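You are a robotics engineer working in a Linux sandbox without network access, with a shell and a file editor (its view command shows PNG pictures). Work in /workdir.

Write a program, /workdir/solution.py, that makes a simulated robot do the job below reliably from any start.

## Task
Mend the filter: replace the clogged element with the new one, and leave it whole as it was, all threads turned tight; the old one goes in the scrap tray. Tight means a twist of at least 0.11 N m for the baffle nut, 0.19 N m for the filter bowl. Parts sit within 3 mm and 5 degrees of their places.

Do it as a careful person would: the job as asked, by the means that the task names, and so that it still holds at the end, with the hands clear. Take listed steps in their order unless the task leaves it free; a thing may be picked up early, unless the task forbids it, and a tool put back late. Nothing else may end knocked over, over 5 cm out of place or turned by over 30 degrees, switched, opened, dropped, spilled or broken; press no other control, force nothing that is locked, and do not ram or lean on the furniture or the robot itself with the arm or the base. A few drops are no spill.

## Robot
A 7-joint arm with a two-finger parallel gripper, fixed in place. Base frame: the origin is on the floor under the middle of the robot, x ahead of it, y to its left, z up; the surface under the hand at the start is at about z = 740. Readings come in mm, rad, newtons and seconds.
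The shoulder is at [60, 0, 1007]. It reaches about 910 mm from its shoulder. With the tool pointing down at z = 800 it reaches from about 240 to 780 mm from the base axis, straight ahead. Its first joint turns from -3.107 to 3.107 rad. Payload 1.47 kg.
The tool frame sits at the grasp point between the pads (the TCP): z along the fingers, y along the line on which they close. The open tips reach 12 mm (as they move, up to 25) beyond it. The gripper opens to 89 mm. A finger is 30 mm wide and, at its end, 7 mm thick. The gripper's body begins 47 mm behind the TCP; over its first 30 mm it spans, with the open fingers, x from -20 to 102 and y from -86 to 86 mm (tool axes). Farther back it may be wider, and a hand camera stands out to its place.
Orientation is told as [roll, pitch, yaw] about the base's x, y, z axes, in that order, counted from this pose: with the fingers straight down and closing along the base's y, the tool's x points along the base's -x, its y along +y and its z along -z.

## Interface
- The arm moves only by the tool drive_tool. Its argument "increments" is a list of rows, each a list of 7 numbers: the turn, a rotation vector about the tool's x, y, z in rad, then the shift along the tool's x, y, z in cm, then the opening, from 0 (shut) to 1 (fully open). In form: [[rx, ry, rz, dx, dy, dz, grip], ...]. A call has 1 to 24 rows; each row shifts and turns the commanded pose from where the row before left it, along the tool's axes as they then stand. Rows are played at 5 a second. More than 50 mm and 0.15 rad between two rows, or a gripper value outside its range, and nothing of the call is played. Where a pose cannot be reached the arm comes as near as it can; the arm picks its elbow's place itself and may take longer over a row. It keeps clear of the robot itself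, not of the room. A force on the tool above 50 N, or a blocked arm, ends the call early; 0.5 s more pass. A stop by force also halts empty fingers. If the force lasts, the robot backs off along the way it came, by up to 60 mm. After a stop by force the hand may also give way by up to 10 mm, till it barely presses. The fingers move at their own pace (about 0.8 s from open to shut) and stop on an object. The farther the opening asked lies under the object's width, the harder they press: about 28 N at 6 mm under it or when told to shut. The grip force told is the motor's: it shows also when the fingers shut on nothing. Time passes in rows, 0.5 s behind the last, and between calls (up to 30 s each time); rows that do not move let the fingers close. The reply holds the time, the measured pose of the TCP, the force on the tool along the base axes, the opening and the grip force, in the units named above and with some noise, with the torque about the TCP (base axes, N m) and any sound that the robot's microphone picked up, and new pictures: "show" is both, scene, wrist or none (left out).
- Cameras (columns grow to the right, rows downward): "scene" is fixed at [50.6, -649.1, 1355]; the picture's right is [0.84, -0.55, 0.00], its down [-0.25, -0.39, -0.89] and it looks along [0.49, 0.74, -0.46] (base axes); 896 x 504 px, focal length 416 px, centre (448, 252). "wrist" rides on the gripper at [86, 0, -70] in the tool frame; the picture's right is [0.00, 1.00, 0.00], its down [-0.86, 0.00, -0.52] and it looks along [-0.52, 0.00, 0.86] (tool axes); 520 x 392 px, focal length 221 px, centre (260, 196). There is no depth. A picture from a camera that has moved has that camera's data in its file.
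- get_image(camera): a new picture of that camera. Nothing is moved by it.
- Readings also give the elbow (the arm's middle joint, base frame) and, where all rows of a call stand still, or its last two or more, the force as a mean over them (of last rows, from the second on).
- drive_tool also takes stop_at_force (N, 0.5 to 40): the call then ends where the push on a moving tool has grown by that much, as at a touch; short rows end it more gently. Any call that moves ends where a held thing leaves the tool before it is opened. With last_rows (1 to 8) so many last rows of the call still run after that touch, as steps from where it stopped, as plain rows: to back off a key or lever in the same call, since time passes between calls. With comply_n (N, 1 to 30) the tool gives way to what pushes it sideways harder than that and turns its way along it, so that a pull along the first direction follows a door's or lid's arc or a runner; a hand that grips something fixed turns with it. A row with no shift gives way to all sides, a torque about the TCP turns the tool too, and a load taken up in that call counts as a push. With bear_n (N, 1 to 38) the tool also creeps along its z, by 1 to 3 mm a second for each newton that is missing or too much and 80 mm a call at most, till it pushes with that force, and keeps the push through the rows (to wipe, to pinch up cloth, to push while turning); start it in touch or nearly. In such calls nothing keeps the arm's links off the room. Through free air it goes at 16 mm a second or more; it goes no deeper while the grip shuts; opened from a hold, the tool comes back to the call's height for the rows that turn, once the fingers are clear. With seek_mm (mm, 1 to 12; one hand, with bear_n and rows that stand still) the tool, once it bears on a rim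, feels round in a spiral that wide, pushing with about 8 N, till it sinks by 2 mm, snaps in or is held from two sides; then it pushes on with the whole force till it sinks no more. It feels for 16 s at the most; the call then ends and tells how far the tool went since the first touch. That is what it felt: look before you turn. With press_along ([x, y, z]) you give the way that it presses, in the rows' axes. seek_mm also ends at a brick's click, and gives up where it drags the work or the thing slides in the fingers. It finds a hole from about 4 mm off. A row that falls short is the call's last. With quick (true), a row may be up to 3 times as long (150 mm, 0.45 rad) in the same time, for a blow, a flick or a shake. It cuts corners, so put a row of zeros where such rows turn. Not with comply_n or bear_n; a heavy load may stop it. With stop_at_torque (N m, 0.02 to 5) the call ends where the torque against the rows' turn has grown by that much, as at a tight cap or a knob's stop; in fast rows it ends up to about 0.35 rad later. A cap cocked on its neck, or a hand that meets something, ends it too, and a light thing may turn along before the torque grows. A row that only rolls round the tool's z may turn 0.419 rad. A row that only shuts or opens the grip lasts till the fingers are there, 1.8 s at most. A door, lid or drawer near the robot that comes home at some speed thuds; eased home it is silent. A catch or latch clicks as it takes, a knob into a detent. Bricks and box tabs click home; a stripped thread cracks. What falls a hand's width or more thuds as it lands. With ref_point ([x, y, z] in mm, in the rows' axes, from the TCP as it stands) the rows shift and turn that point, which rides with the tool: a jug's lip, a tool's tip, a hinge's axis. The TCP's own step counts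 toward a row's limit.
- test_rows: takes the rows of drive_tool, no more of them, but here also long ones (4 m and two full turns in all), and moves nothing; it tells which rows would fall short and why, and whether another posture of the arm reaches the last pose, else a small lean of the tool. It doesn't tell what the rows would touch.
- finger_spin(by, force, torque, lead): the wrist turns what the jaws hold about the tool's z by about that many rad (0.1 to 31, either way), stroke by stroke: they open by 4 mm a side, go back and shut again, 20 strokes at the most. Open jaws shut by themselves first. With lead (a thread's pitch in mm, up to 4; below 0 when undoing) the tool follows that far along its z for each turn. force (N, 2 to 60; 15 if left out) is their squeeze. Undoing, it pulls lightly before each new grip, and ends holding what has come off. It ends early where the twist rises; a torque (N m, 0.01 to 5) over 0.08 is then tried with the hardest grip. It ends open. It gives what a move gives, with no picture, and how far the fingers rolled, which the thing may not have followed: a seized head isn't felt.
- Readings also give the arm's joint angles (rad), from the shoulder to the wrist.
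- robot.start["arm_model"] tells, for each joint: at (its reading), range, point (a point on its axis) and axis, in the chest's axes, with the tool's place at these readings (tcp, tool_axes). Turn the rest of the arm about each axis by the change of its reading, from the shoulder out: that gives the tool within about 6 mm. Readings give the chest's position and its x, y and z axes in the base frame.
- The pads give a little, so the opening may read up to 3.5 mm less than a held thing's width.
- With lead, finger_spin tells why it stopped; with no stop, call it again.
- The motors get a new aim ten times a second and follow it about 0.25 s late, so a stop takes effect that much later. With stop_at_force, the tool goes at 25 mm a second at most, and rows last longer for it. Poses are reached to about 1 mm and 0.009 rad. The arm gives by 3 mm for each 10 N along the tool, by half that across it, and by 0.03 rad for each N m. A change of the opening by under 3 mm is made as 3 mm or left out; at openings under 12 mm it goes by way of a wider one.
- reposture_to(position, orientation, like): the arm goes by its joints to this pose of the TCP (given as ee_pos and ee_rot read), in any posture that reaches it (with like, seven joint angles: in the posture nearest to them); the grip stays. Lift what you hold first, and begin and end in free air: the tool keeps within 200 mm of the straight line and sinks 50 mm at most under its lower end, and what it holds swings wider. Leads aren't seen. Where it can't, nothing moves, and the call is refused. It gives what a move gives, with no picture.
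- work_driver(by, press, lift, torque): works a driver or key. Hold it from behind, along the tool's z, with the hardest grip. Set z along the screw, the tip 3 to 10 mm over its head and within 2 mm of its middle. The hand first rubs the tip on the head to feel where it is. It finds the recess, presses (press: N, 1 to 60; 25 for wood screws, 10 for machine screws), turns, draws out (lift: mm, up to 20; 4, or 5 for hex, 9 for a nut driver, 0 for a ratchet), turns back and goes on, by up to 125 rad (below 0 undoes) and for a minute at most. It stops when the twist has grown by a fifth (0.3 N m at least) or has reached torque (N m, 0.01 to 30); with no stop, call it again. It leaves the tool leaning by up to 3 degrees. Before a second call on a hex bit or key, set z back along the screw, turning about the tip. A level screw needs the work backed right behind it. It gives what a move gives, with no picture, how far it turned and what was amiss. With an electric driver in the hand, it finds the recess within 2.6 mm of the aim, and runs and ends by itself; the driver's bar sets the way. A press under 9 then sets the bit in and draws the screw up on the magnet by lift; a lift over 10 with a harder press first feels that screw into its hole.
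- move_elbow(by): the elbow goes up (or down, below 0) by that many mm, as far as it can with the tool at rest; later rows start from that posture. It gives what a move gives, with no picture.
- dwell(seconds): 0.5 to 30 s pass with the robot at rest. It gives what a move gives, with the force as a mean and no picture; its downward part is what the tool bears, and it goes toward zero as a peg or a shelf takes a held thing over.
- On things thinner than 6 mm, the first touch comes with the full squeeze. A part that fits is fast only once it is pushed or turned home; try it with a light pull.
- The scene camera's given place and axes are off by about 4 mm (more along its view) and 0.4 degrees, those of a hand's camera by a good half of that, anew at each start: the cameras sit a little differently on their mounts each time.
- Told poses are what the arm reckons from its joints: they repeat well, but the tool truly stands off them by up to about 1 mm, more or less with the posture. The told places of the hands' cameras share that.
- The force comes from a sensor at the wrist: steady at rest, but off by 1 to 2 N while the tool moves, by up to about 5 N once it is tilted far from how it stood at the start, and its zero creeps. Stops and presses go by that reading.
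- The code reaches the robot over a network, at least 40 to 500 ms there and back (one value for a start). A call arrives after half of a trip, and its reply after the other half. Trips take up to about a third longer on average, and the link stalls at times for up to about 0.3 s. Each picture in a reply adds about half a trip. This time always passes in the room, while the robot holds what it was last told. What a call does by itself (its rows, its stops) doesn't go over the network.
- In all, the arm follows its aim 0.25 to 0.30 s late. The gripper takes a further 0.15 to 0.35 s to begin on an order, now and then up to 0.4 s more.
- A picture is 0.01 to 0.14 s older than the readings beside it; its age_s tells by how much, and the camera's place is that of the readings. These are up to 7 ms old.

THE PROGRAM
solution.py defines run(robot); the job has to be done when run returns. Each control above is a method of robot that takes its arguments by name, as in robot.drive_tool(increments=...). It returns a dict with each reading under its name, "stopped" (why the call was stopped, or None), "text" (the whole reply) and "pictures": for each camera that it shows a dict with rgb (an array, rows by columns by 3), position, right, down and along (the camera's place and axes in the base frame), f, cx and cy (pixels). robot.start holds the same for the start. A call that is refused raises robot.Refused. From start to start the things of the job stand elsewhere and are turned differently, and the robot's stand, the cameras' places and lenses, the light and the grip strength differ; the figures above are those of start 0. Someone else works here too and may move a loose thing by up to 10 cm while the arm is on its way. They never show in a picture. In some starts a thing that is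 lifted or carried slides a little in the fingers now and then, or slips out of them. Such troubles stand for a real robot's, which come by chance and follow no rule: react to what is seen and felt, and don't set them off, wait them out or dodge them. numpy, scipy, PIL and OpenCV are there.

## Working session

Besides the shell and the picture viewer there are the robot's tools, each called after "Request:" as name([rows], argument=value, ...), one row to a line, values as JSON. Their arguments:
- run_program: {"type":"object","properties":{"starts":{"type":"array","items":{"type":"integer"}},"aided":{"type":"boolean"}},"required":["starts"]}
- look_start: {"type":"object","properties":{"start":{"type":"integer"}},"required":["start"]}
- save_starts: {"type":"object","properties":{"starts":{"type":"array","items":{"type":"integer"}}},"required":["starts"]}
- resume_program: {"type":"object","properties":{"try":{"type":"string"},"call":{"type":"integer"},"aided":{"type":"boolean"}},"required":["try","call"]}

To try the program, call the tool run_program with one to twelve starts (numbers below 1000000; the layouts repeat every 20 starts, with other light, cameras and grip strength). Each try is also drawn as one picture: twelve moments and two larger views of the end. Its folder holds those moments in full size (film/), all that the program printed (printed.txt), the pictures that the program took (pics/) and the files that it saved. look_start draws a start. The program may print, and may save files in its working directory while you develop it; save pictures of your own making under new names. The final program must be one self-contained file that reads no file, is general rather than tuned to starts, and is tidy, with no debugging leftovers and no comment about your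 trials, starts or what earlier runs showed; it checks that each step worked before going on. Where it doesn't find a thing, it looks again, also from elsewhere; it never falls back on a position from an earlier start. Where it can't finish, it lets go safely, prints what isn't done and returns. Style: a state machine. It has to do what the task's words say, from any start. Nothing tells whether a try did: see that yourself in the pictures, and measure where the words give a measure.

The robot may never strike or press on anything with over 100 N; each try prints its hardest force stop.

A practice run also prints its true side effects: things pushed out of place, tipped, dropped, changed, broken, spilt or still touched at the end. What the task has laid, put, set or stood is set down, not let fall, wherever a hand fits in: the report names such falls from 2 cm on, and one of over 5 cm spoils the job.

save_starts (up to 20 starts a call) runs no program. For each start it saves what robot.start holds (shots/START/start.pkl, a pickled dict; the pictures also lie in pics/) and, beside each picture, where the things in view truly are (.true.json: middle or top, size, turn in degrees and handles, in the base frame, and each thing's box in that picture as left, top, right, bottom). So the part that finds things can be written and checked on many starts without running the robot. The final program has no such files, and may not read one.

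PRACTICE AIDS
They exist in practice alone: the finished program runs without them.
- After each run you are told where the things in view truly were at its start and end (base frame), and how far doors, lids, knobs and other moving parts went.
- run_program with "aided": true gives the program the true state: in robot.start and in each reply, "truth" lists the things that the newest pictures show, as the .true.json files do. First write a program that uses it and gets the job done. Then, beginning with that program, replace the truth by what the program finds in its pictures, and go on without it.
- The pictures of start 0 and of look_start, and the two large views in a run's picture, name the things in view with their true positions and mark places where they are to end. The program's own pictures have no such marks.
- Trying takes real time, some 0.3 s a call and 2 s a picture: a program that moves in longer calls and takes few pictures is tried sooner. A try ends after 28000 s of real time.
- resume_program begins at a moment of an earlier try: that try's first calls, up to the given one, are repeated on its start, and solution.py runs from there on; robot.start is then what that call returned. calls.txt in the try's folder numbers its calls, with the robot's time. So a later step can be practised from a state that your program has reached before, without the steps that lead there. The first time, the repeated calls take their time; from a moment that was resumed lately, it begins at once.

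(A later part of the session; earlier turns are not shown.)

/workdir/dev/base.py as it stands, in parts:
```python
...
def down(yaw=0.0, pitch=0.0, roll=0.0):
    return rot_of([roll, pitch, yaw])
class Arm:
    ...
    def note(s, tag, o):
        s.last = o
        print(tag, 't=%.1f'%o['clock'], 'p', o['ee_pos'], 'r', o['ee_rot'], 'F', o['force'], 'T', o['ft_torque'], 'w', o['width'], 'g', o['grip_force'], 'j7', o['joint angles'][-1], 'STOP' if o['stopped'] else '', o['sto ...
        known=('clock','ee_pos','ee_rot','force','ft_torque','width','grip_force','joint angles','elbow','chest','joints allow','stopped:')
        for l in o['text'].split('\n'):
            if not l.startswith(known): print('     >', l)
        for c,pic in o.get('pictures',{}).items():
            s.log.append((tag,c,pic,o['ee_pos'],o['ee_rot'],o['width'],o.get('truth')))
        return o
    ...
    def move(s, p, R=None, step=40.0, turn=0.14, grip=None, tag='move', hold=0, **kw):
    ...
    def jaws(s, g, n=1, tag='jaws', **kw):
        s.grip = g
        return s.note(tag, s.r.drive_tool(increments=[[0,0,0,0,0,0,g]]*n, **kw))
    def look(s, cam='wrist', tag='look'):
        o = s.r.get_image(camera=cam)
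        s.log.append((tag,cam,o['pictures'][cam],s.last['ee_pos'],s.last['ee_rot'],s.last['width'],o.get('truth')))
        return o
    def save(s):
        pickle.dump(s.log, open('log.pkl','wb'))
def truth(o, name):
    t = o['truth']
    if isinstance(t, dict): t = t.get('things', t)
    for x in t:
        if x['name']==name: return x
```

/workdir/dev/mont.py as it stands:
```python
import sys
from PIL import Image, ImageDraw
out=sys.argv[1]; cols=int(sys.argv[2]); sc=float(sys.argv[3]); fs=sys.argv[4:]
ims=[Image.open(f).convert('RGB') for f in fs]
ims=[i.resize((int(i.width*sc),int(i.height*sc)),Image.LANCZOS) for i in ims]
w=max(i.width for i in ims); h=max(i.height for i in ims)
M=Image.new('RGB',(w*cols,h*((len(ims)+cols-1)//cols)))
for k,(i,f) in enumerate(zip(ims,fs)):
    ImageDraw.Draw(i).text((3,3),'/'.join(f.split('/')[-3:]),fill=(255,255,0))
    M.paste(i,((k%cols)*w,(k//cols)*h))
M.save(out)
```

```bash
cd /workdir; cat runs/006_start0/printed.txt | cut -c1-220; tail -30 runs/006_start0/calls.txt | tr '\n' ';'; python3 dev/mont.py pics/m.png 3 1.2 $(ls runs/006_start0/pics/*wrist.png | tail -12)
```

```text
spin t=250.7 p [550.5, 249.6, 871.6] r [0.009, -0.007, -0.157] F [-0.2, 0.4, 0.0] T [-0.07, -0.03, 0.0] w 38.8 g 0.1 j7 -2.875  
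     > mean force: [-0.32, 0.38, -0.12]
     > fingers rolled: -12.566
     > strokes: 5
{'name': 'baffle nut', 'centre': [550.0, 250.0, 850.0], 'size': [36.0, 36.0, 17.0], 'yaw': -99.0, 'tilt': 0, 'foot_top_z': [842.0, 859.0]}
spin t=314.4 p [550.0, 249.8, 873.7] r [0.003, 0.004, -0.146] F [-0.2, 0.5, -0.3] T [-0.08, -0.03, 0.01] w 38.8 g 0.0 j7 -2.88  
     > mean force: [-0.32, 0.51, -0.15]
     > fingers rolled: -12.566
     > strokes: 5
{'name': 'baffle nut', 'centre': [550.0, 250.0, 852.0], 'size': [36.0, 36.0, 17.0], 'yaw': -98.0, 'tilt': 0, 'foot_top_z': [844.0, 861.0]}
spin t=333.2 p [550.2, 249.5, 879.1] r [0.002, 0.004, -0.15] F [-0.3, 0.4, -0.4] T [-0.06, -0.03, 0.0] w 26.0 g 27.9 j7 -2.873 STOP it has come off its thread and is still held
     > fingers rolled: -3.142
     > strokes: 2
{'name': 'baffle nut', 'centre': [550.0, 250.0, 858.0], 'size': [36.0, 36.0, 17.0], 'yaw': 82.0, 'tilt': 1, 'foot_top_z': [849.0, 866.0]}
move t=335.8 p [550.8, 250.0, 909.0] r [0.002, 0.004, -0.15] F [-0.4, 0.5, -0.3] T [-0.09, -0.06, 0.0] w 26.0 g 27.9 j7 -2.848  
move t=337.7 p [439.4, 209.5, 900.1] r [0.0, -0.002, 0.004] F [-0.5, 0.4, -0.3] T [-0.06, -0.05, 0.01] w 26.0 g 28.0 j7 -2.538  
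move t=339.9 p [439.4, 209.6, 781.7] r [0.0, -0.002, -0.003] F [-0.2, 0.5, -0.1] T [-0.08, -0.03, 0.01] w 26.0 g 28.2 j7 -3.021  
     > mean force: [0.12, 0.7, -0.84]
move t=342.4 p [440.7, 209.6, 769.9] r [0.0, 0.0, -0.003] F [-0.2, 0.6, 0.1] T [-0.1, -0.04, 0.01] w 26.0 g 27.8 j7 -3.025 STOP stopped in row 8: the force on the tool changed by as much as was asked; the commanded pose 
     > stopped in row 8: the force on the tool changed by as much as was asked; the commanded pose now lies on the row's line, as far along as the tool got
jaws t=344.1 p [440.6, 209.6, 769.9] r [0.0, 0.0, -0.003] F [-0.4, 0.6, -0.2] T [-0.08, -0.05, 0.02] w 45.0 g 0.1 j7 -3.025  
     > mean force: [-0.34, 0.62, -0.18]
move t=346.1 p [440.0, 210.0, 899.4] r [0.002, 0.007, 0.003] F [-0.5, 0.3, -0.1] T [-0.05, -0.06, 0.01] w 45.0 g 0.1 j7 -2.574  
move t=348.2 p [550.3, 250.4, 900.9] r [-0.002, -0.003, 0.003] F [-0.3, 0.6, -0.1] T [-0.09, -0.04, 0.01] w 45.0 g 0.0 j7 -2.991  
     > mean force: [0.11, 0.89, 0.08]
move t=350.2 p [499.3, 250.6, 869.6] r [0.004, 0.0, 0.0] F [-0.5, 0.4, -0.2] T [-0.06, -0.07, 0.01] w 45.0 g 0.0 j7 -2.946  
     > mean force: [-0.4, 0.19, -0.16]
move t=352.0 p [550.7, 249.5, 880.0] r [-0.005, 0.005, 0.0] F [-0.4, 0.3, 0.0] T [-0.06, -0.06, 0.01] w 45.0 g 0.1 j7 -3.014  
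     > mean force: [-0.03, 0.5, -0.09]
move t=354.1 p [549.1, 249.7, 842.6] r [0.002, 0.0, 0.0] F [-0.6, 0.4, 0.2] T [-0.06, -0.08, 0.01] w 45.0 g 0.1 j7 -3.042  
     > mean force: [-0.38, 0.45, -0.16]
jaws t=355.9 p [549.2, 249.7, 842.7] r [0.002, 0.0, 0.0] F [-0.4, 0.4, 0.0] T [-0.06, -0.05, 0.01] w 27.9 g 25.5 j7 -3.042  
     > mean force: [-0.4, 0.42, -0.03]
move t=359.4 p [549.8, 250.0, 899.4] r [0.004, 0.0, 0.0] F [-0.5, 0.4, -0.1] T [-0.07, -0.07, 0.01] w 27.9 g 24.8 j7 -2.993  
move t=361.7 p [545.5, 450.2, 898.6] r [-0.002, -0.007, -0.002] F [-0.5, 0.5, 0.0] T [-0.07, -0.08, 0.01] w 27.9 g 25.6 j7 -2.676  
move t=364.0 p [544.9, 450.1, 800.7] r [-0.005, -0.002, -0.002] F [-0.5, 0.5, -0.1] T [-0.09, -0.06, 0.01] w 27.9 g 25.3 j7 -2.707  
     > mean force: [-0.17, 0.57, -0.46]
move t=366.7 p [545.0, 450.2, 786.8] r [0.0, 0.005, -0.002] F [-0.6, 0.5, 0.4] T [-0.07, -0.07, 0.01] w 27.9 g 25.8 j7 -2.717 STOP stopped in row 10: the force on the tool changed by as much as was asked; the commanded p
     > stopped in row 10: the force on the tool changed by as much as was asked; the commanded pose now lies on the row's line, as far along as the tool got
jaws t=368.4 p [545.0, 450.2, 786.8] r [0.0, 0.005, -0.002] F [-0.4, 0.4, -0.1] T [-0.06, -0.06, 0.01] w 44.0 g 0.0 j7 -2.717  
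     > mean force: [-0.46, 0.46, -0.01]
move t=370.2 p [544.4, 449.8, 900.2] r [0.0, 0.002, 0.0] F [-0.1, 0.4, 0.1] T [-0.07, -0.01, 0.02] w 44.0 g 0.0 j7 -2.674  
move t=372.6 p [551.0, 249.7, 899.6] r [0.005, -0.002, 0.0] F [-0.4, 0.5, -0.1] T [-0.08, -0.06, 0.01] w 88.7 g 0.0 j7 -2.997  
     > mean force: [-0.38, 0.14, -0.11]
move t=374.3 p [549.4, 249.9, 865.1] r [-0.003, -0.002, 0.002] F [-0.4, 0.7, 0.0] T [-0.11, -0.05, 0.01] w 88.7 g 0.1 j7 -3.025  
     > mean force: [-0.09, 0.46, -0.4]
move t=376.1 p [500.7, 249.5, 865.3] r [-0.003, -0.002, 0.002] F [-0.5, 0.3, 0.1] T [-0.04, -0.07, 0.01] w 88.7 g 0.1 j7 -2.953  
     > mean force: [-1.02, 0.11, 0.12]
move t=378.1 p [519.5, 250.7, 864.7] r [0.002, -0.347, 0.0] F [-0.9, 0.4, 0.0] T [-0.06, -0.11, -0.01] w 88.7 g 0.1 j7 -2.784  
     > mean force: [-0.47, 0.25, 0.29]
move t=380.2 p [550.5, 250.4, 900.1] r [0.0, 0.0, 0.0] F [-0.4, 0.5, -0.2] T [-0.08, -0.05, 0.0] w 88.7 g 0.1 j7 -2.967  
     > mean force: [-0.65, 0.6, -0.28]
24 117.1 s drive_tool;25 188.2 s finger_spin;26 250.7 s finger_spin;27 251.0 s get_image;28 314.4 s finger_spin;29 314.7 s get_image;30 333.2 s finger_spin;31 333.5 s get_image;32 335.8 s drive_tool;33 337.7 s drive_tool;34 339.9 s drive_tool;35 342.4 s drive_tool;36 344.1 s drive_tool;37 346.1 s drive_tool;38 348.2 s drive_tool;39 350.2 s drive_tool;40 352.0 s drive_tool;41 354.1 s drive_tool;42 355.9 s drive_tool;43 359.4 s drive_tool;44 361.7 s drive_tool;45 364.0 s drive_tool;46 366.7 s drive_tool;47 368.4 s drive_tool;48 370.2 s drive_tool;49 372.6 s drive_tool;50 374.3 s drive_tool;51 376.1 s drive_tool;52 378.1 s drive_tool;53 380.2 s drive_tool;
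```

View /workdir/pics/m.png

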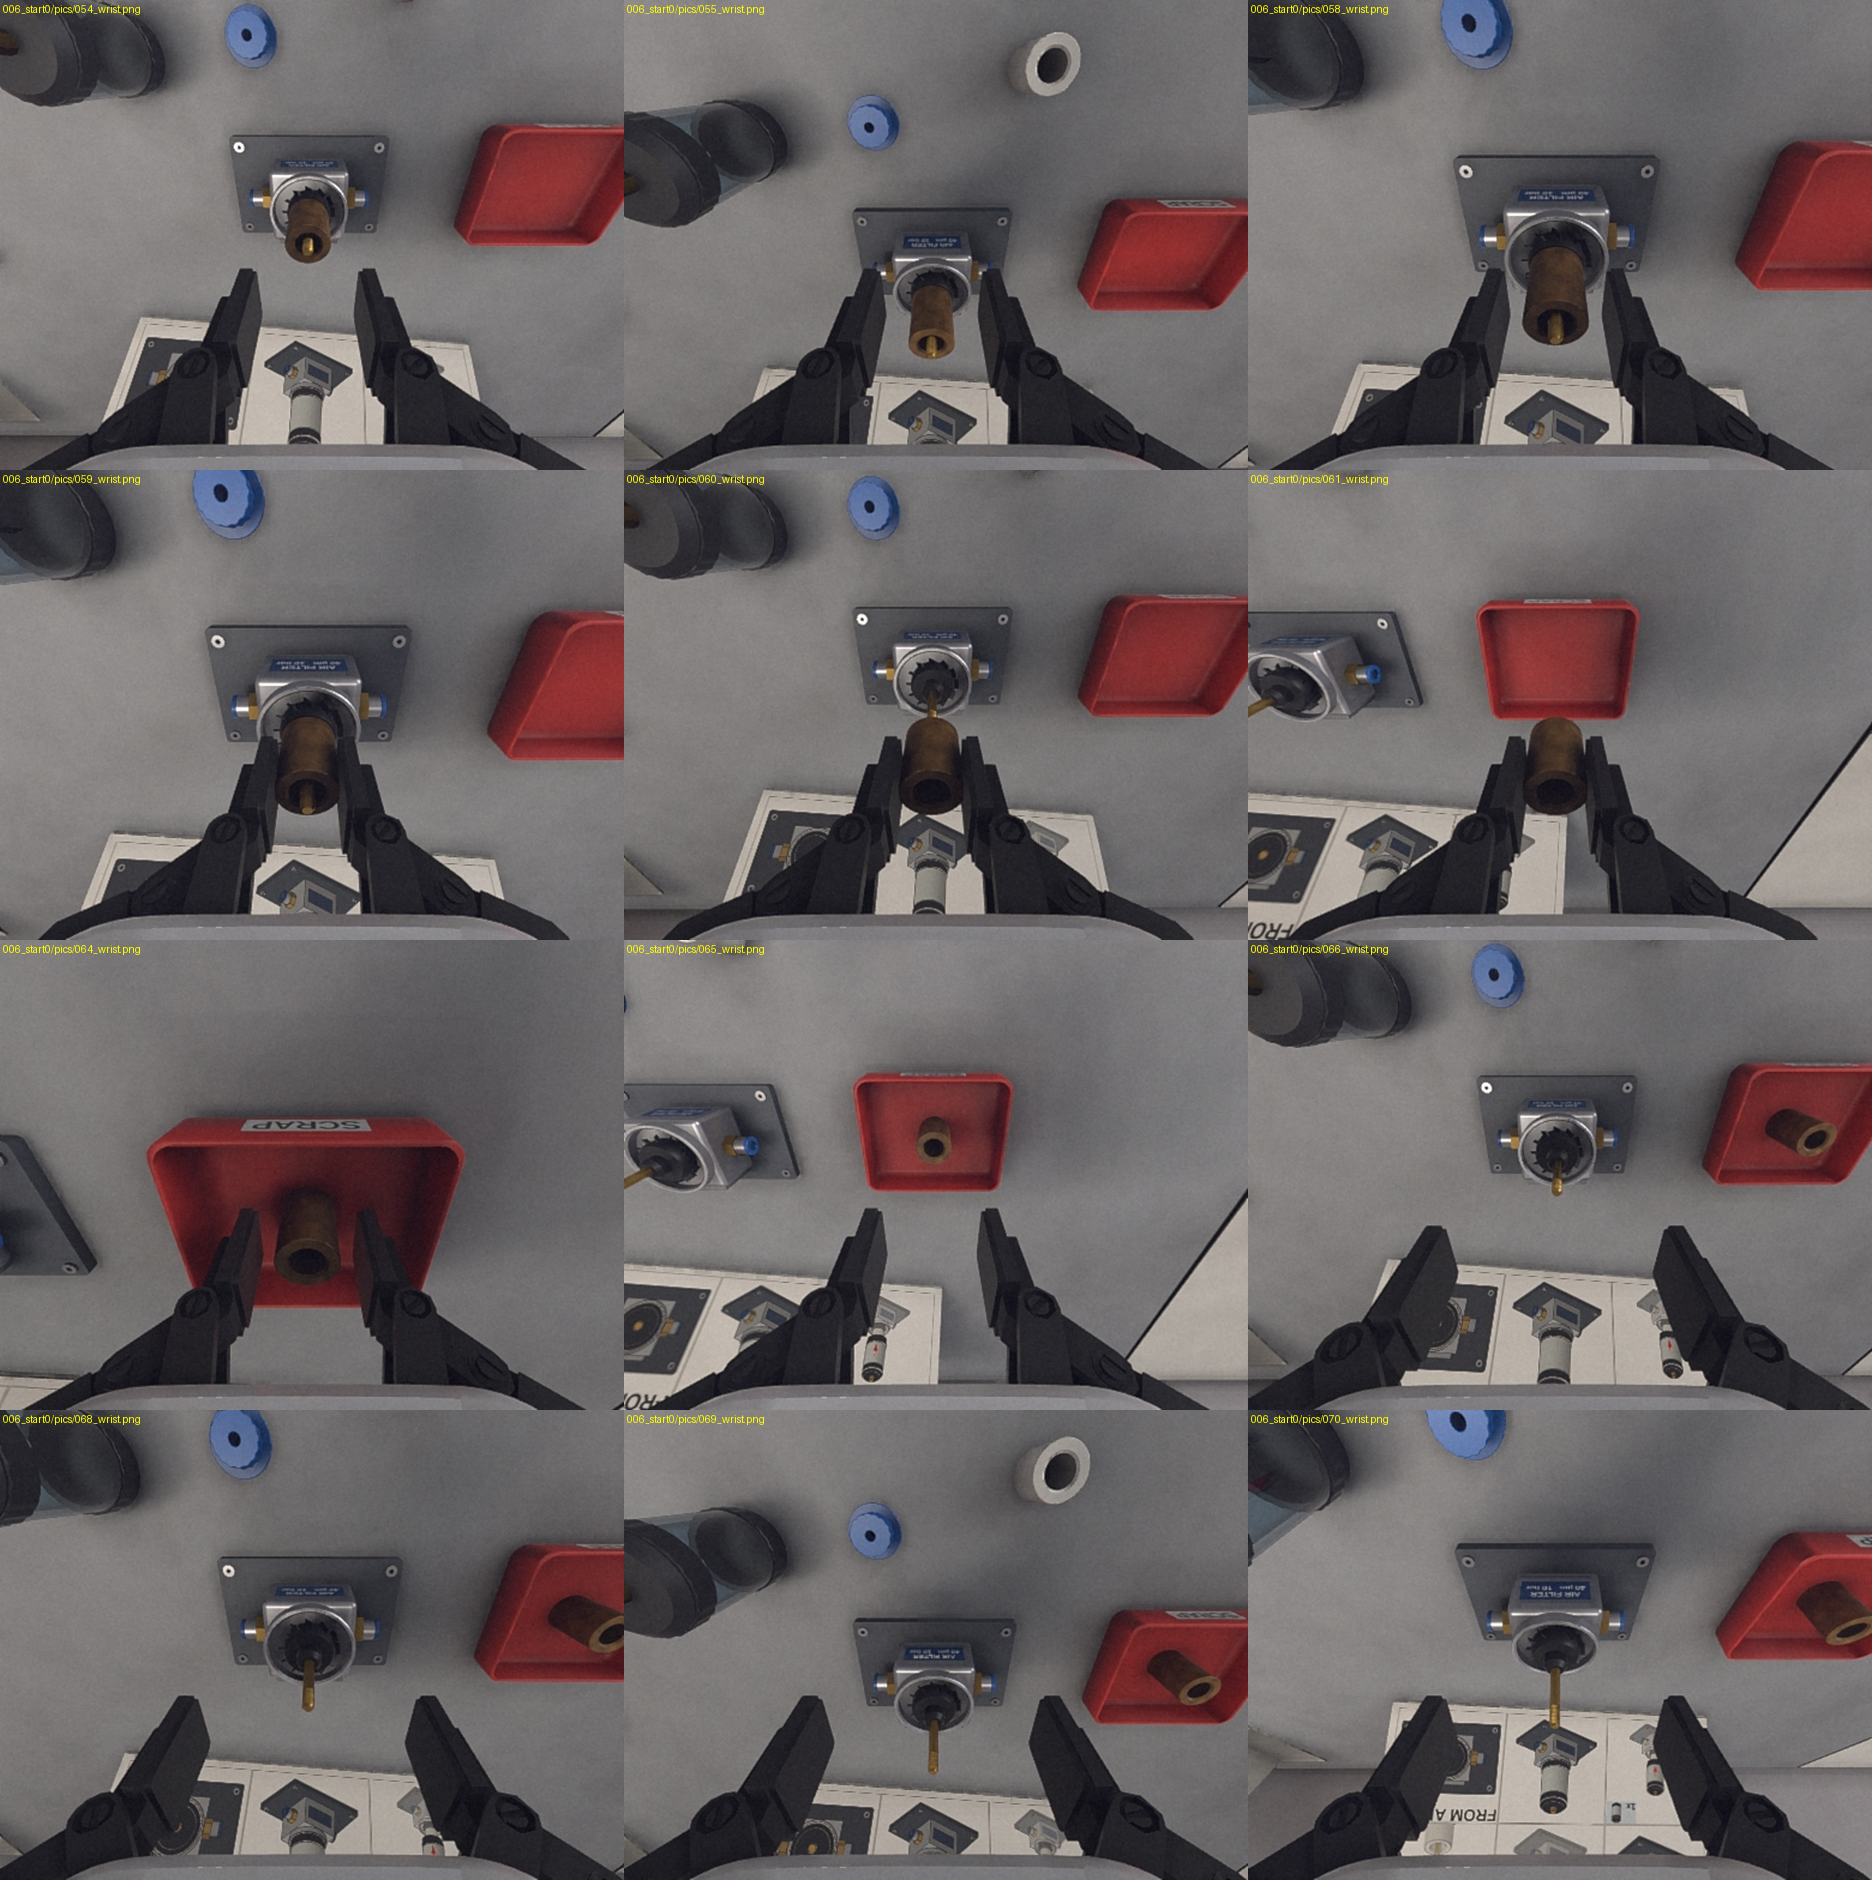

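```bash
cd /workdir; python3 - <<'EOF'
s=open('dev/base.py').read()
s=s.replace("'STOP' if o['stopped'] else '', o['stopped'] or '')","('STOP '+o['stopped'][:110]) if o['stopped'] else '')").replace("'joints allow','stopped:')","'joints allow','stopped','mean force')")
open('dev/base.py','w').write(s)
EOF
cat dev/base.py > solution.py; cat >> solution.py <<'EOF'
def run(robot):
    a = Arm(robot); a.grip=0.6
    c = np.array([550,250,0.])
    E=np.array([407,313,0.])
    a.move(E+[0,0,900], down(0), hold=1)
    a.move(E+[0,0,820], down(0), hold=2, show='wrist')
    a.move(E+[0,0,782], down(0), hold=2, step=10, show='wrist')
    a.jaws(0.2, show='wrist')
    a.move(E+[0,0,905], down(0))
    a.move(c+[0,0,905], down(0), hold=2)
    a.move(c+[0,0,895], down(0), hold=2, show='wrist')
    a.move(c+[0,0,835], down(0), step=3, stop_at_force=4)
    a.jaws(0.5, show='wrist')
    a.move(c+[0,0,905], down(0), show='wrist')
    N=np.array([440,210,0.])
    a.move(N+[0,0,905], down(0))
    a.move(N+[0,0,800], down(0), hold=2, show='wrist')
    a.move(N+[0,0,769], down(0), hold=2, step=10)
    a.jaws(0.15, show='wrist')
    a.move(N+[0,0,900], down(0))
    a.move(c+[0,0,900], down(0), hold=2)
    a.move(c+[0,0,885], down(0), hold=2, show='wrist')
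    a.move(c+[0,0,865], down(0), step=1.5, stop_at_force=3, show='wrist')
    for i in range(6):
        o=a.note('spin', robot.finger_spin(by=31, force=30, lead=1.0, torque=0.18))
        o2=a.look(); print(truth(o2,'baffle nut'))
        if o['stopped']: break
    a.save()
EOF
```

```text
(no output)
```

Request:
resume_program(try="runs/006_start0", call=53, aided=true)

```text
start 0: the program ran to its end; ended at 576 s after 24 calls; force stops 0; side effects: none; picture: runs/007_start0/film.png
truly, at the start (base frame, mm): new element middle [407.0, 313.0, 759.0], turned 60.0 degrees; baffle nut middle [550.0, 250.0, 846.0], turned -90.0 degrees; filter bowl middle [550.0, 250.0, 838.0], turned -90.0 degrees; clogged element middle [550.0, 250.0, 819.0], turned -90.0 degrees; scrap top [545.0, 450.0, 744.0], turned -90.0 degrees; gripper finger middle [550.0, -98.0, 770.0], turned -90.0 degrees; arm plate middle [530.0, -220.0, 780.0], turned -87.0 degrees; knurled nut middle [625.0, -95.0, 755.0], turned -90.0 degrees; servo drive middle [625.0, -220.0, 764.0], turned -92.0 degrees
truly, at the end (base frame, mm): new element middle [550.0, 250.0, 819.0], turned 60.0 degrees; baffle nut middle [550.0, 250.0, 846.0], turned 83.0 degrees; filter bowl middle [451.0, 120.0, 790.0], turned 92.0 degrees; clogged element middle [546.0, 450.0, 763.0], turned -90.0 degrees; scrap top [545.0, 450.0, 744.0], turned -90.0 degrees; scrap tray middle [545.0, 450.0, 755.0], turned -90.0 degrees; leaflet middle [838.0, 240.0, 873.0], turned -97.0 degrees; gripper finger middle [550.0, -98.0, 770.0], turned -90.0 degrees; knurled nut middle [625.0, -95.0, 755.0], turned -90.0 degrees
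stopped in row 20: the force on the tool changed by as much as was asked; the commanded pose now lies on the r
jaws t=399.8 p [550.1, 250.1, 841.5] r [0.0, 0.0, 0.0] F [-0.2, 0.3, -0.1] T [-0.05, -0.03, 0.01] w 44.0 g 0.1 j7 -3.035 
move t=401.3 p [549.7, 249.7, 905.3] r [-0.004, -0.002, 0.0] F [-0.4, 0.6, -0.2] T [-0.1, -0.06, 0.0] w 44.0 g 0.0 j7 -2.978 
move t=402.9 p [439.4, 211.6, 904.3] r [-0.004, -0.002, 0.004] F [-0.5, 0.6, 0.1] T [-0.08, -0.04, 0.01] w 44.0 g 0.0 j7 -2.534 
move t=404.8 p [440.2, 209.3, 800.4] r [0.005, 0.002, 0.0] F [-0.4, 0.6, -0.1] T [-0.1, -0.06, 0.01] w 44.0 g 0.1 j7 -2.983 
move t=407.0 p [443.4, 213.1, 777.1] r [-0.038, -0.016, -0.011] F [-4.6, 3.7, 20.6] T [-1.66, -0.32, -0.25] w 45.9 g 5.7 j7 -2.948 
jaws t=408.7 p [440.3, 210.2, 768.7] r [0.003, -0.002, -0.002] F [-0.1, 0.1, 0.4] T [-0.06, -0.03, 0.02] w 26.0 g 28.0 j7 -3.03 
move t=410.5 p [440.2, 210.6, 900.0] r [-0.007, 0.002, 0.0] F [-0.1, 0.6, 0.0] T [-0.09, 0.0, 0.01] w 26.0 g 27.6 j7 -2.559 
move t=412.5 p [550.0, 249.7, 900.1] r [0.004, 0.0, -0.001] F [-0.4, 0.6, -0.1] T [-0.09, -0.06, 0.01] w 26.0 g 27.4 j7 -2.993 
move t=413.9 p [550.0, 249.3, 885.0] r [0.004, 0.0, -0.001] F [-0.3, 0.6, -0.2] T [-0.08, -0.03, 0.01] w 26.0 g 28.1 j7 -3.009 
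move t=417.3 p [550.0, 250.2, 872.2] r [-0.005, 0.004, -0.002] F [-0.4, 0.9, 0.3] T [-0.09, -0.04, 0.02] w 26.0 g 28.2 j7 -3.016 STOP stopped in row 12: the force on the tool changed by as much as was asked; the commanded pose now lies on the r
spin t=484.6 p [550.5, 250.2, 869.2] r [0.012, -0.007, 0.871] F [-0.3, 0.5, -0.3] T [-0.07, -0.04, 0.01] w 38.8 g 0.1 j7 2.075 
     > fingers rolled: 21.118
     > strokes: 7
{'name': 'baffle nut', 'centre': [550.0, 250.0, 849.0], 'size': [36.0, 36.0, 17.0], 'yaw': -40.0, 'tilt': 0, 'foot_top_z': [841.0, 858.0]}
spin t=550.3 p [550.8, 250.0, 867.1] r [0.007, -0.003, 0.169] F [-0.4, 0.3, -0.4] T [-0.04, -0.05, 0.01] w 38.8 g 0.0 j7 2.77 
     > fingers rolled: 16.406
     > strokes: 6
{'name': 'baffle nut', 'centre': [550.0, 250.0, 846.0], 'size': [36.0, 36.0, 17.0], 'yaw': 102.0, 'tilt': 0, 'foot_top_z': [838.0, 855.0]}
spin t=574.9 p [550.4, 250.2, 867.0] r [-0.002, 0.007, -2.471] F [-0.1, 0.5, -0.4] T [-0.08, -0.01, 0.01] w 39.1 g 0.1 j7 -0.658 STOP the twist at the wrist rose to the torque asked for
     > fingers rolled: 0.471
     > strokes: 2
{'name': 'baffle nut', 'centre': [550.0, 250.0, 846.0], 'size': [36.0, 36.0, 17.0], 'yaw': 83.0, 'tilt': 0, 'foot_top_z': [838.0, 855.0]}
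```

```bash
cd /workdir; head -22 runs/007_start0/printed.txt | cut -c1-200; tail -22 runs/007_start0/calls.txt | tr '\n' ';'; python3 dev/mont.py pics/m.png 4 0.9 $(ls runs/007_start0/pics/*wrist.png | tail -12)
```

```text
move t=382.1 p [406.9, 312.7, 899.3] r [-0.002, -0.002, 0.0] F [-0.3, 0.1, -0.1] T [-0.02, -0.04, 0.01] w 52.7 g 0.0 j7 -2.52 
move t=383.8 p [406.5, 313.0, 821.0] r [0.0, -0.002, 0.0] F [-0.6, 0.4, 0.1] T [-0.06, -0.08, 0.01] w 52.7 g 0.0 j7 -2.709 
move t=386.1 p [406.7, 313.3, 781.3] r [0.002, 0.007, -0.002] F [-0.6, 0.5, 0.0] T [-0.08, -0.07, 0.01] w 52.7 g 0.1 j7 -2.787 
jaws t=388.0 p [406.8, 313.3, 781.4] r [0.002, 0.007, -0.002] F [-0.6, 0.4, -0.1] T [-0.06, -0.08, 0.01] w 27.9 g 24.6 j7 -2.787 
move t=389.8 p [406.5, 313.0, 904.7] r [0.003, -0.003, 0.0] F [-0.5, 0.5, -0.3] T [-0.07, -0.07, 0.0] w 27.9 g 25.7 j7 -2.515 
move t=391.9 p [550.4, 250.1, 905.5] r [0.0, 0.0, 0.0] F [-0.4, 0.4, 0.0] T [-0.05, -0.05, 0.01] w 27.9 g 24.9 j7 -2.972 
move t=393.4 p [550.1, 250.0, 894.8] r [0.0, 0.0, 0.0] F [-0.4, 0.5, -0.2] T [-0.07, -0.05, 0.01] w 27.9 g 24.8 j7 -2.981 
move t=398.4 p [550.1, 250.0, 841.5] r [0.0, 0.0, 0.0] F [-0.3, 0.3, 0.2] T [-0.05, -0.03, 0.01] w 27.9 g 25.3 j7 -3.035 STOP stopped in row 20: the force on the tool changed by as much as was asked; 
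jaws t=399.8 p [550.1, 250.1, 841.5] r [0.0, 0.0, 0.0] F [-0.2, 0.3, -0.1] T [-0.05, -0.03, 0.01] w 44.0 g 0.1 j7 -3.035 
move t=401.3 p [549.7, 249.7, 905.3] r [-0.004, -0.002, 0.0] F [-0.4, 0.6, -0.2] T [-0.1, -0.06, 0.0] w 44.0 g 0.0 j7 -2.978 
move t=402.9 p [439.4, 211.6, 904.3] r [-0.004, -0.002, 0.004] F [-0.5, 0.6, 0.1] T [-0.08, -0.04, 0.01] w 44.0 g 0.0 j7 -2.534 
move t=404.8 p [440.2, 209.3, 800.4] r [0.005, 0.002, 0.0] F [-0.4, 0.6, -0.1] T [-0.1, -0.06, 0.01] w 44.0 g 0.1 j7 -2.983 
move t=407.0 p [443.4, 213.1, 777.1] r [-0.038, -0.016, -0.011] F [-4.6, 3.7, 20.6] T [-1.66, -0.32, -0.25] w 45.9 g 5.7 j7 -2.948 
jaws t=408.7 p [440.3, 210.2, 768.7] r [0.003, -0.002, -0.002] F [-0.1, 0.1, 0.4] T [-0.06, -0.03, 0.02] w 26.0 g 28.0 j7 -3.03 
move t=410.5 p [440.2, 210.6, 900.0] r [-0.007, 0.002, 0.0] F [-0.1, 0.6, 0.0] T [-0.09, 0.0, 0.01] w 26.0 g 27.6 j7 -2.559 
move t=412.5 p [550.0, 249.7, 900.1] r [0.004, 0.0, -0.001] F [-0.4, 0.6, -0.1] T [-0.09, -0.06, 0.01] w 26.0 g 27.4 j7 -2.993 
move t=413.9 p [550.0, 249.3, 885.0] r [0.004, 0.0, -0.001] F [-0.3, 0.6, -0.2] T [-0.08, -0.03, 0.01] w 26.0 g 28.1 j7 -3.009 
move t=417.3 p [550.0, 250.2, 872.2] r [-0.005, 0.004, -0.002] F [-0.4, 0.9, 0.3] T [-0.09, -0.04, 0.02] w 26.0 g 28.2 j7 -3.016 STOP stopped in row 12: the force on the tool changed by as much as was
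spin t=484.6 p [550.5, 250.2, 869.2] r [0.012, -0.007, 0.871] F [-0.3, 0.5, -0.3] T [-0.07, -0.04, 0.01] w 38.8 g 0.1 j7 2.075 
     > fingers rolled: 21.118
     > strokes: 7
{'name': 'baffle nut', 'centre': [550.0, 250.0, 849.0], 'size': [36.0, 36.0, 17.0], 'yaw': -40.0, 'tilt': 0, 'foot_top_z': [841.0, 858.0]}
56 386.1 s drive_tool;57 388.0 s drive_tool;58 389.8 s drive_tool;59 391.9 s drive_tool;60 393.4 s drive_tool;61 398.4 s drive_tool;62 399.8 s drive_tool;63 401.3 s drive_tool;64 402.9 s drive_tool;65 404.8 s drive_tool;66 407.0 s drive_tool;67 408.7 s drive_tool;68 410.5 s drive_tool;69 412.5 s drive_tool;70 413.9 s drive_tool;71 417.3 s drive_tool;72 484.6 s finger_spin;73 485.0 s get_image;74 550.3 s finger_spin;75 550.6 s get_image;76 574.9 s finger_spin;77 575.2 s get_image;
```

View /workdir/pics/m.png

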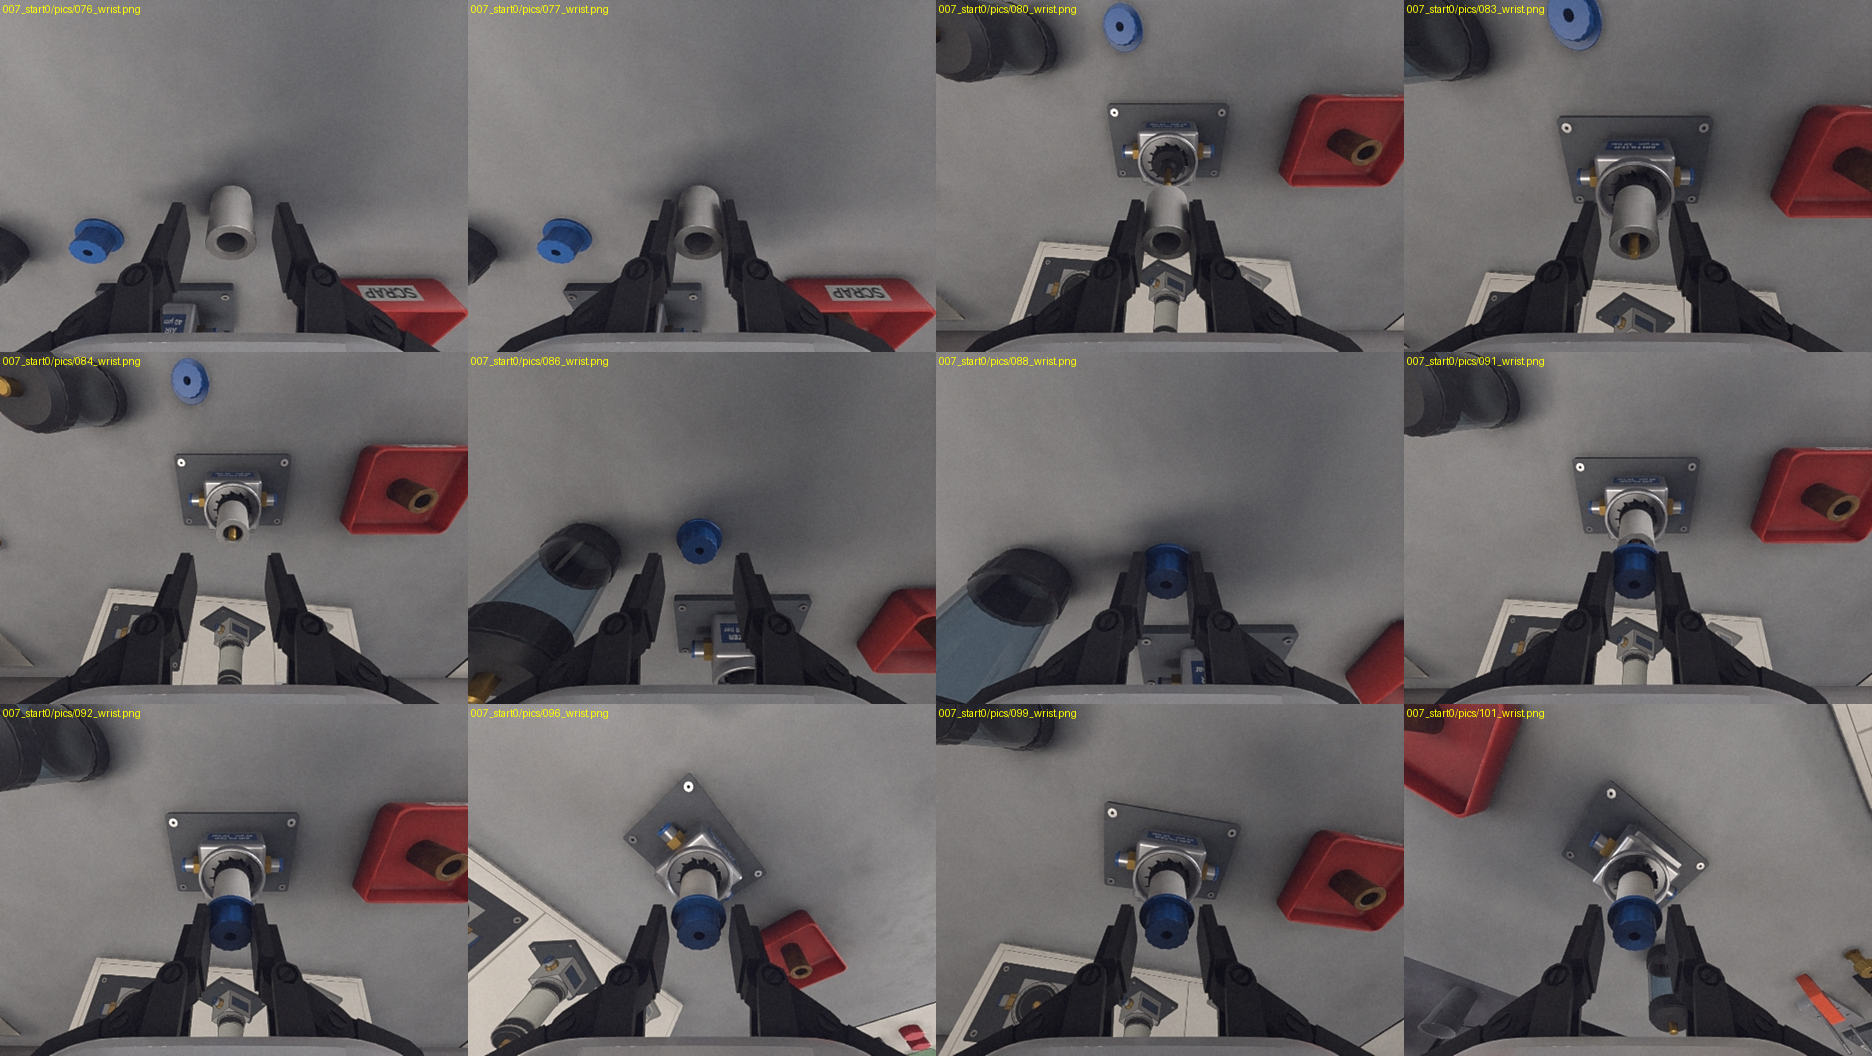

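```bash
cd /workdir; cat dev/base.py > solution.py; cat >> solution.py <<'EOF'
def run(robot):
    a = Arm(robot); a.grip=0.6
    c = np.array([550,250,0.])
    print(robot.start['text'])
    a.move(a.p+[0,0,100])
    B=np.array([451,120,0.])
    a.move(B+[0,0,965], down(0), grip=0.85)
    a.move(B+[0,0,880], down(0), hold=2, show='wrist')
    a.move(B+[0,0,824.5], down(0), hold=2, step=10)
    a.jaws(0.4, show='wrist')
    a.move(B+[0,0,965], down(0))
    a.move(c+[0,0,965], down(0), hold=2)
    a.move(c+[0,0,950], down(0), hold=2, show='wrist')
    a.move(c+[0,0,890], down(0), step=5, stop_at_force=4)
    a.move(c+[0,0,870], down(0), step=1.5, stop_at_force=4, show='wrist')
    for i in range(6):
        o=a.note('spin', robot.finger_spin(by=31, force=30, lead=2.0, torque=0.3))
        o2=a.look(); print(truth(o2,'filter bowl'))
        if o['stopped']: break
    # measure twist by hand
    a.jaws(0.4)
    a.jaws(0.4,n=4)
    for i in range(8):
        a.note('tw', robot.drive_tool(increments=[[0,0,0.005,0,0,0,0.4]]+[[0,0,0,0,0,0,0.4]]*2))
    print(a.last['text'])
    a.jaws(0.85)
    a.move(a.p+[0,0,100])
    a.save()
EOF
```

```text
(no output)
```

Request:
resume_program(try="runs/007_start0", call=77, aided=true)

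```text
start 0: the program ran to its end; ended at 673 s after 24 calls; force stops 0; side effects: none; picture: runs/008_start0/film.png
truly, at the start (base frame, mm): new element middle [407.0, 313.0, 759.0], turned 60.0 degrees; baffle nut middle [550.0, 250.0, 846.0], turned -90.0 degrees; filter bowl middle [550.0, 250.0, 838.0], turned -90.0 degrees; clogged element middle [550.0, 250.0, 819.0], turned -90.0 degrees; scrap top [545.0, 450.0, 744.0], turned -90.0 degrees; gripper finger middle [550.0, -98.0, 770.0], turned -90.0 degrees; arm plate middle [530.0, -220.0, 780.0], turned -87.0 degrees; knurled nut middle [625.0, -95.0, 755.0], turned -90.0 degrees; servo drive middle [625.0, -220.0, 764.0], turned -92.0 degrees
truly, at the end (base frame, mm): new element middle [550.0, 250.0, 819.0], turned 60.0 degrees; baffle nut middle [550.0, 250.0, 846.0], turned 83.0 degrees; filter bowl middle [550.0, 250.0, 838.0], turned 97.0 degrees; clogged element middle [546.0, 450.0, 763.0], turned -90.0 degrees; scrap top [545.0, 450.0, 744.0], turned -90.0 degrees; scrap tray middle [545.0, 450.0, 755.0], turned -90.0 degrees; leaflet middle [838.0, 240.0, 873.0], turned -97.0 degrees; gripper finger middle [550.0, -98.0, 770.0], turned -90.0 degrees; knurled nut middle [625.0, -95.0, 755.0], turned -90.0 degrees
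03] w 49.9 g 27.8 j7 -2.279 STOP stopped in row 11: the force on the tool changed by as much as was asked; the commanded pose now lies on the r
spin t=653.6 p [550.0, 250.0, 873.3] r [-0.005, -0.007, 3.107] F [-0.5, 0.7, -0.4] T [-0.11, -0.06, 0.01] w 74.7 g 0.0 j7 0.574 STOP the twist at the wrist rose to the torque asked for
     > fingers rolled: 12.13
     > strokes: 6
{'name': 'filter bowl', 'centre': [550.0, 250.0, 838.0], 'size': [53.0, 53.0, 100.0], 'yaw': 98.0, 'tilt': 0, 'foot_top_z': [788.0, 888.0]}
jaws t=655.8 p [550.0, 250.0, 873.4] r [-0.005, -0.007, 3.107] F [-0.5, 0.6, -0.2] T [-0.09, -0.06, 0.01] w 49.3 g 28.1 j7 0.574 
jaws t=657.5 p [550.0, 250.0, 873.4] r [-0.005, -0.007, 3.107] F [-0.4, 0.9, -0.1] T [-0.13, -0.05, 0.01] w 49.3 g 28.0 j7 0.574 
tw t=659.0 p [550.0, 250.0, 873.4] r [-0.005, -0.007, 3.107] F [-0.5, 0.7, -0.2] T [-0.1, -0.06, 0.01] w 49.3 g 27.6 j7 0.574 
tw t=660.4 p [550.0, 250.0, 873.4] r [-0.005, -0.007, 3.107] F [-0.5, 0.5, -0.3] T [-0.1, -0.09, 0.27] w 49.3 g 28.2 j7 0.574 
tw t=661.9 p [550.0, 250.0, 873.4] r [-0.005, -0.007, 3.105] F [-0.4, 0.5, -0.3] T [-0.09, -0.07, 0.27] w 49.3 g 28.0 j7 0.574 
tw t=663.4 p [550.0, 250.0, 873.4] r [-0.005, -0.007, 3.098] F [-0.2, 0.3, -0.2] T [-0.09, -0.04, 0.34] w 49.3 g 27.8 j7 0.581 
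tw t=664.9 p [550.0, 250.0, 873.4] r [-0.005, -0.007, 3.098] F [-0.3, 0.3, -0.2] T [-0.09, -0.05, 0.34] w 49.3 g 28.4 j7 0.583 
tw t=666.4 p [550.0, 250.0, 873.4] r [-0.005, -0.007, 3.091] F [-0.3, 0.3, -0.2] T [-0.08, -0.05, 0.37] w 49.3 g 27.7 j7 0.59 
tw t=667.9 p [550.0, 250.0, 873.4] r [-0.005, -0.007, 3.082] F [-0.3, 0.3, -0.5] T [-0.09, -0.06, 0.36] w 49.3 g 28.1 j7 0.597 
tw t=669.4 p [550.0, 250.0, 873.4] r [-0.005, -0.007, 3.082] F [-0.5, 0.5, -0.3] T [-0.11, -0.09, 0.33] w 49.3 g 27.7 j7 0.597 
clock: 669.4
ee_pos: [550.0, 250.0, 873.4]
ee_rot: [-0.005, -0.007, 3.082]
force: [-0.5, 0.5, -0.3]
mean force: [-0.36, 0.38, -0.37]
ft_torque: [-0.11, -0.09, 0.33]
width: 49.3
grip_force: 27.7
joint angles: [0.246, 0.375, 0.25, 1.843, -0.101, 0.941, 0.597]
elbow: [207.1, 50.0, 1261.0]
joints allow a turn about the tool's z of: [2.618, -4.189]
chest position: [0.1, 0.1, 1007.0]
chest axes: [[1.0, 0.0, 0.0], [0.0, 1.0, 0.0], [0.0, 0.0, 1.0]]
jaws t=671.0 p [550.0, 249.9, 873.3] r [-0.005, -0.007, 3.069] F [-0.5, 0.7, -0.4] T [-0.11, -0.07, 0.02] w 75.6 g 0.0 j7 0.611 
move t=672.5 p [550.2, 249.3, 972.6] r [-0.005, -0.007, 3.069] F [-0.4, 0.5, -0.9] T [-0.08, -0.04, 0.02] w 75.6 g 0.1 j7 0.588
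```

```bash
cd /workdir; head -28 runs/008_start0/printed.txt | cut -c1-200
```

```text
taken
move t=576.9 p [549.8, 250.6, 966.7] r [-0.002, 0.009, -2.471] F [-0.5, 1.1, -0.4] T [-0.17, -0.06, 0.01] w 53.3 g 0.0 j7 -0.581 
move t=581.4 p [451.1, 119.1, 965.4] r [-0.002, 0.003, 0.005] F [-0.7, 0.9, -0.5] T [-0.13, -0.08, 0.02] w 75.3 g 0.0 j7 -2.435 
move t=583.3 p [451.2, 120.2, 880.1] r [-0.002, -0.002, -0.005] F [-0.3, 0.6, -0.5] T [-0.08, -0.03, 0.02] w 75.3 g 0.1 j7 -2.429 
move t=585.9 p [451.2, 120.5, 824.2] r [0.005, -0.003, 0.003] F [-0.2, 0.6, -0.4] T [-0.08, -0.02, 0.01] w 75.3 g 0.2 j7 -2.428 
jaws t=587.6 p [451.3, 120.6, 824.3] r [0.003, -0.003, 0.003] F [-0.2, 0.6, -0.2] T [-0.11, -0.03, 0.01] w 49.9 g 27.8 j7 -2.428 
move t=589.4 p [451.0, 120.5, 965.1] r [0.004, 0.002, 0.004] F [-0.1, 0.6, -1.0] T [-0.07, 0.0, 0.01] w 49.9 g 27.9 j7 -2.443 
move t=591.8 p [551.4, 248.8, 964.1] r [-0.004, 0.0, -0.005] F [-0.2, 0.6, -0.9] T [-0.09, -0.02, 0.02] w 49.9 g 27.4 j7 -2.339 
move t=593.3 p [550.1, 250.0, 950.1] r [-0.004, 0.002, -0.005] F [-0.3, 0.6, -0.8] T [-0.08, -0.04, 0.03] w 49.9 g 27.7 j7 -2.327 
move t=596.9 p [549.3, 250.3, 889.8] r [0.003, -0.002, 0.003] F [-0.3, 0.4, -0.9] T [-0.06, -0.03, 0.01] w 49.9 g 28.1 j7 -2.288 
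move t=600.1 p [550.3, 249.8, 876.8] r [0.003, -0.004, 0.003] F [-0.1, 0.4, 0.1] T [-0.1, -0.04, 0.03] w 49.9 g 27.8 j7 -2.279 STOP stopped in row 11: the force on the tool changed by as much as was a
spin t=653.6 p [550.0, 250.0, 873.3] r [-0.005, -0.007, 3.107] F [-0.5, 0.7, -0.4] T [-0.11, -0.06, 0.01] w 74.7 g 0.0 j7 0.574 STOP the twist at the wrist rose to the torque asked for
     > fingers rolled: 12.13
     > strokes: 6
{'name': 'filter bowl', 'centre': [550.0, 250.0, 838.0], 'size': [53.0, 53.0, 100.0], 'yaw': 98.0, 'tilt': 0, 'foot_top_z': [788.0, 888.0]}
jaws t=655.8 p [550.0, 250.0, 873.4] r [-0.005, -0.007, 3.107] F [-0.5, 0.6, -0.2] T [-0.09, -0.06, 0.01] w 49.3 g 28.1 j7 0.574 
jaws t=657.5 p [550.0, 250.0, 873.4] r [-0.005, -0.007, 3.107] F [-0.4, 0.9, -0.1] T [-0.13, -0.05, 0.01] w 49.3 g 28.0 j7 0.574 
tw t=659.0 p [550.0, 250.0, 873.4] r [-0.005, -0.007, 3.107] F [-0.5, 0.7, -0.2] T [-0.1, -0.06, 0.01] w 49.3 g 27.6 j7 0.574 
tw t=660.4 p [550.0, 250.0, 873.4] r [-0.005, -0.007, 3.107] F [-0.5, 0.5, -0.3] T [-0.1, -0.09, 0.27] w 49.3 g 28.2 j7 0.574 
tw t=661.9 p [550.0, 250.0, 873.4] r [-0.005, -0.007, 3.105] F [-0.4, 0.5, -0.3] T [-0.09, -0.07, 0.27] w 49.3 g 28.0 j7 0.574 
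tw t=663.4 p [550.0, 250.0, 873.4] r [-0.005, -0.007, 3.098] F [-0.2, 0.3, -0.2] T [-0.09, -0.04, 0.34] w 49.3 g 27.8 j7 0.581 
tw t=664.9 p [550.0, 250.0, 873.4] r [-0.005, -0.007, 3.098] F [-0.3, 0.3, -0.2] T [-0.09, -0.05, 0.34] w 49.3 g 28.4 j7 0.583 
tw t=666.4 p [550.0, 250.0, 873.4] r [-0.005, -0.007, 3.091] F [-0.3, 0.3, -0.2] T [-0.08, -0.05, 0.37] w 49.3 g 27.7 j7 0.59 
tw t=667.9 p [550.0, 250.0, 873.4] r [-0.005, -0.007, 3.082] F [-0.3, 0.3, -0.5] T [-0.09, -0.06, 0.36] w 49.3 g 28.1 j7 0.597 
tw t=669.4 p [550.0, 250.0, 873.4] r [-0.005, -0.007, 3.082] F [-0.5, 0.5, -0.3] T [-0.11, -0.09, 0.33] w 49.3 g 27.7 j7 0.597 
clock: 669.4
ee_pos: [550.0, 250.0, 873.4]
ee_rot: [-0.005, -0.007, 3.082]
```

```bash
cd /workdir; python3 dev/mont.py pics/m.png 4 0.53 $(for i in 4 5 6 7 12 13 14 15 16 17 18 19; do echo shots/$i/pics/000_scene.png; done); python3 dev/mont.py pics/m2.png 5 0.72 $(for i in $(seq 0 19); do echo shots/$i/pics/000_wrist.png; done)
```

```text
(no output)
```

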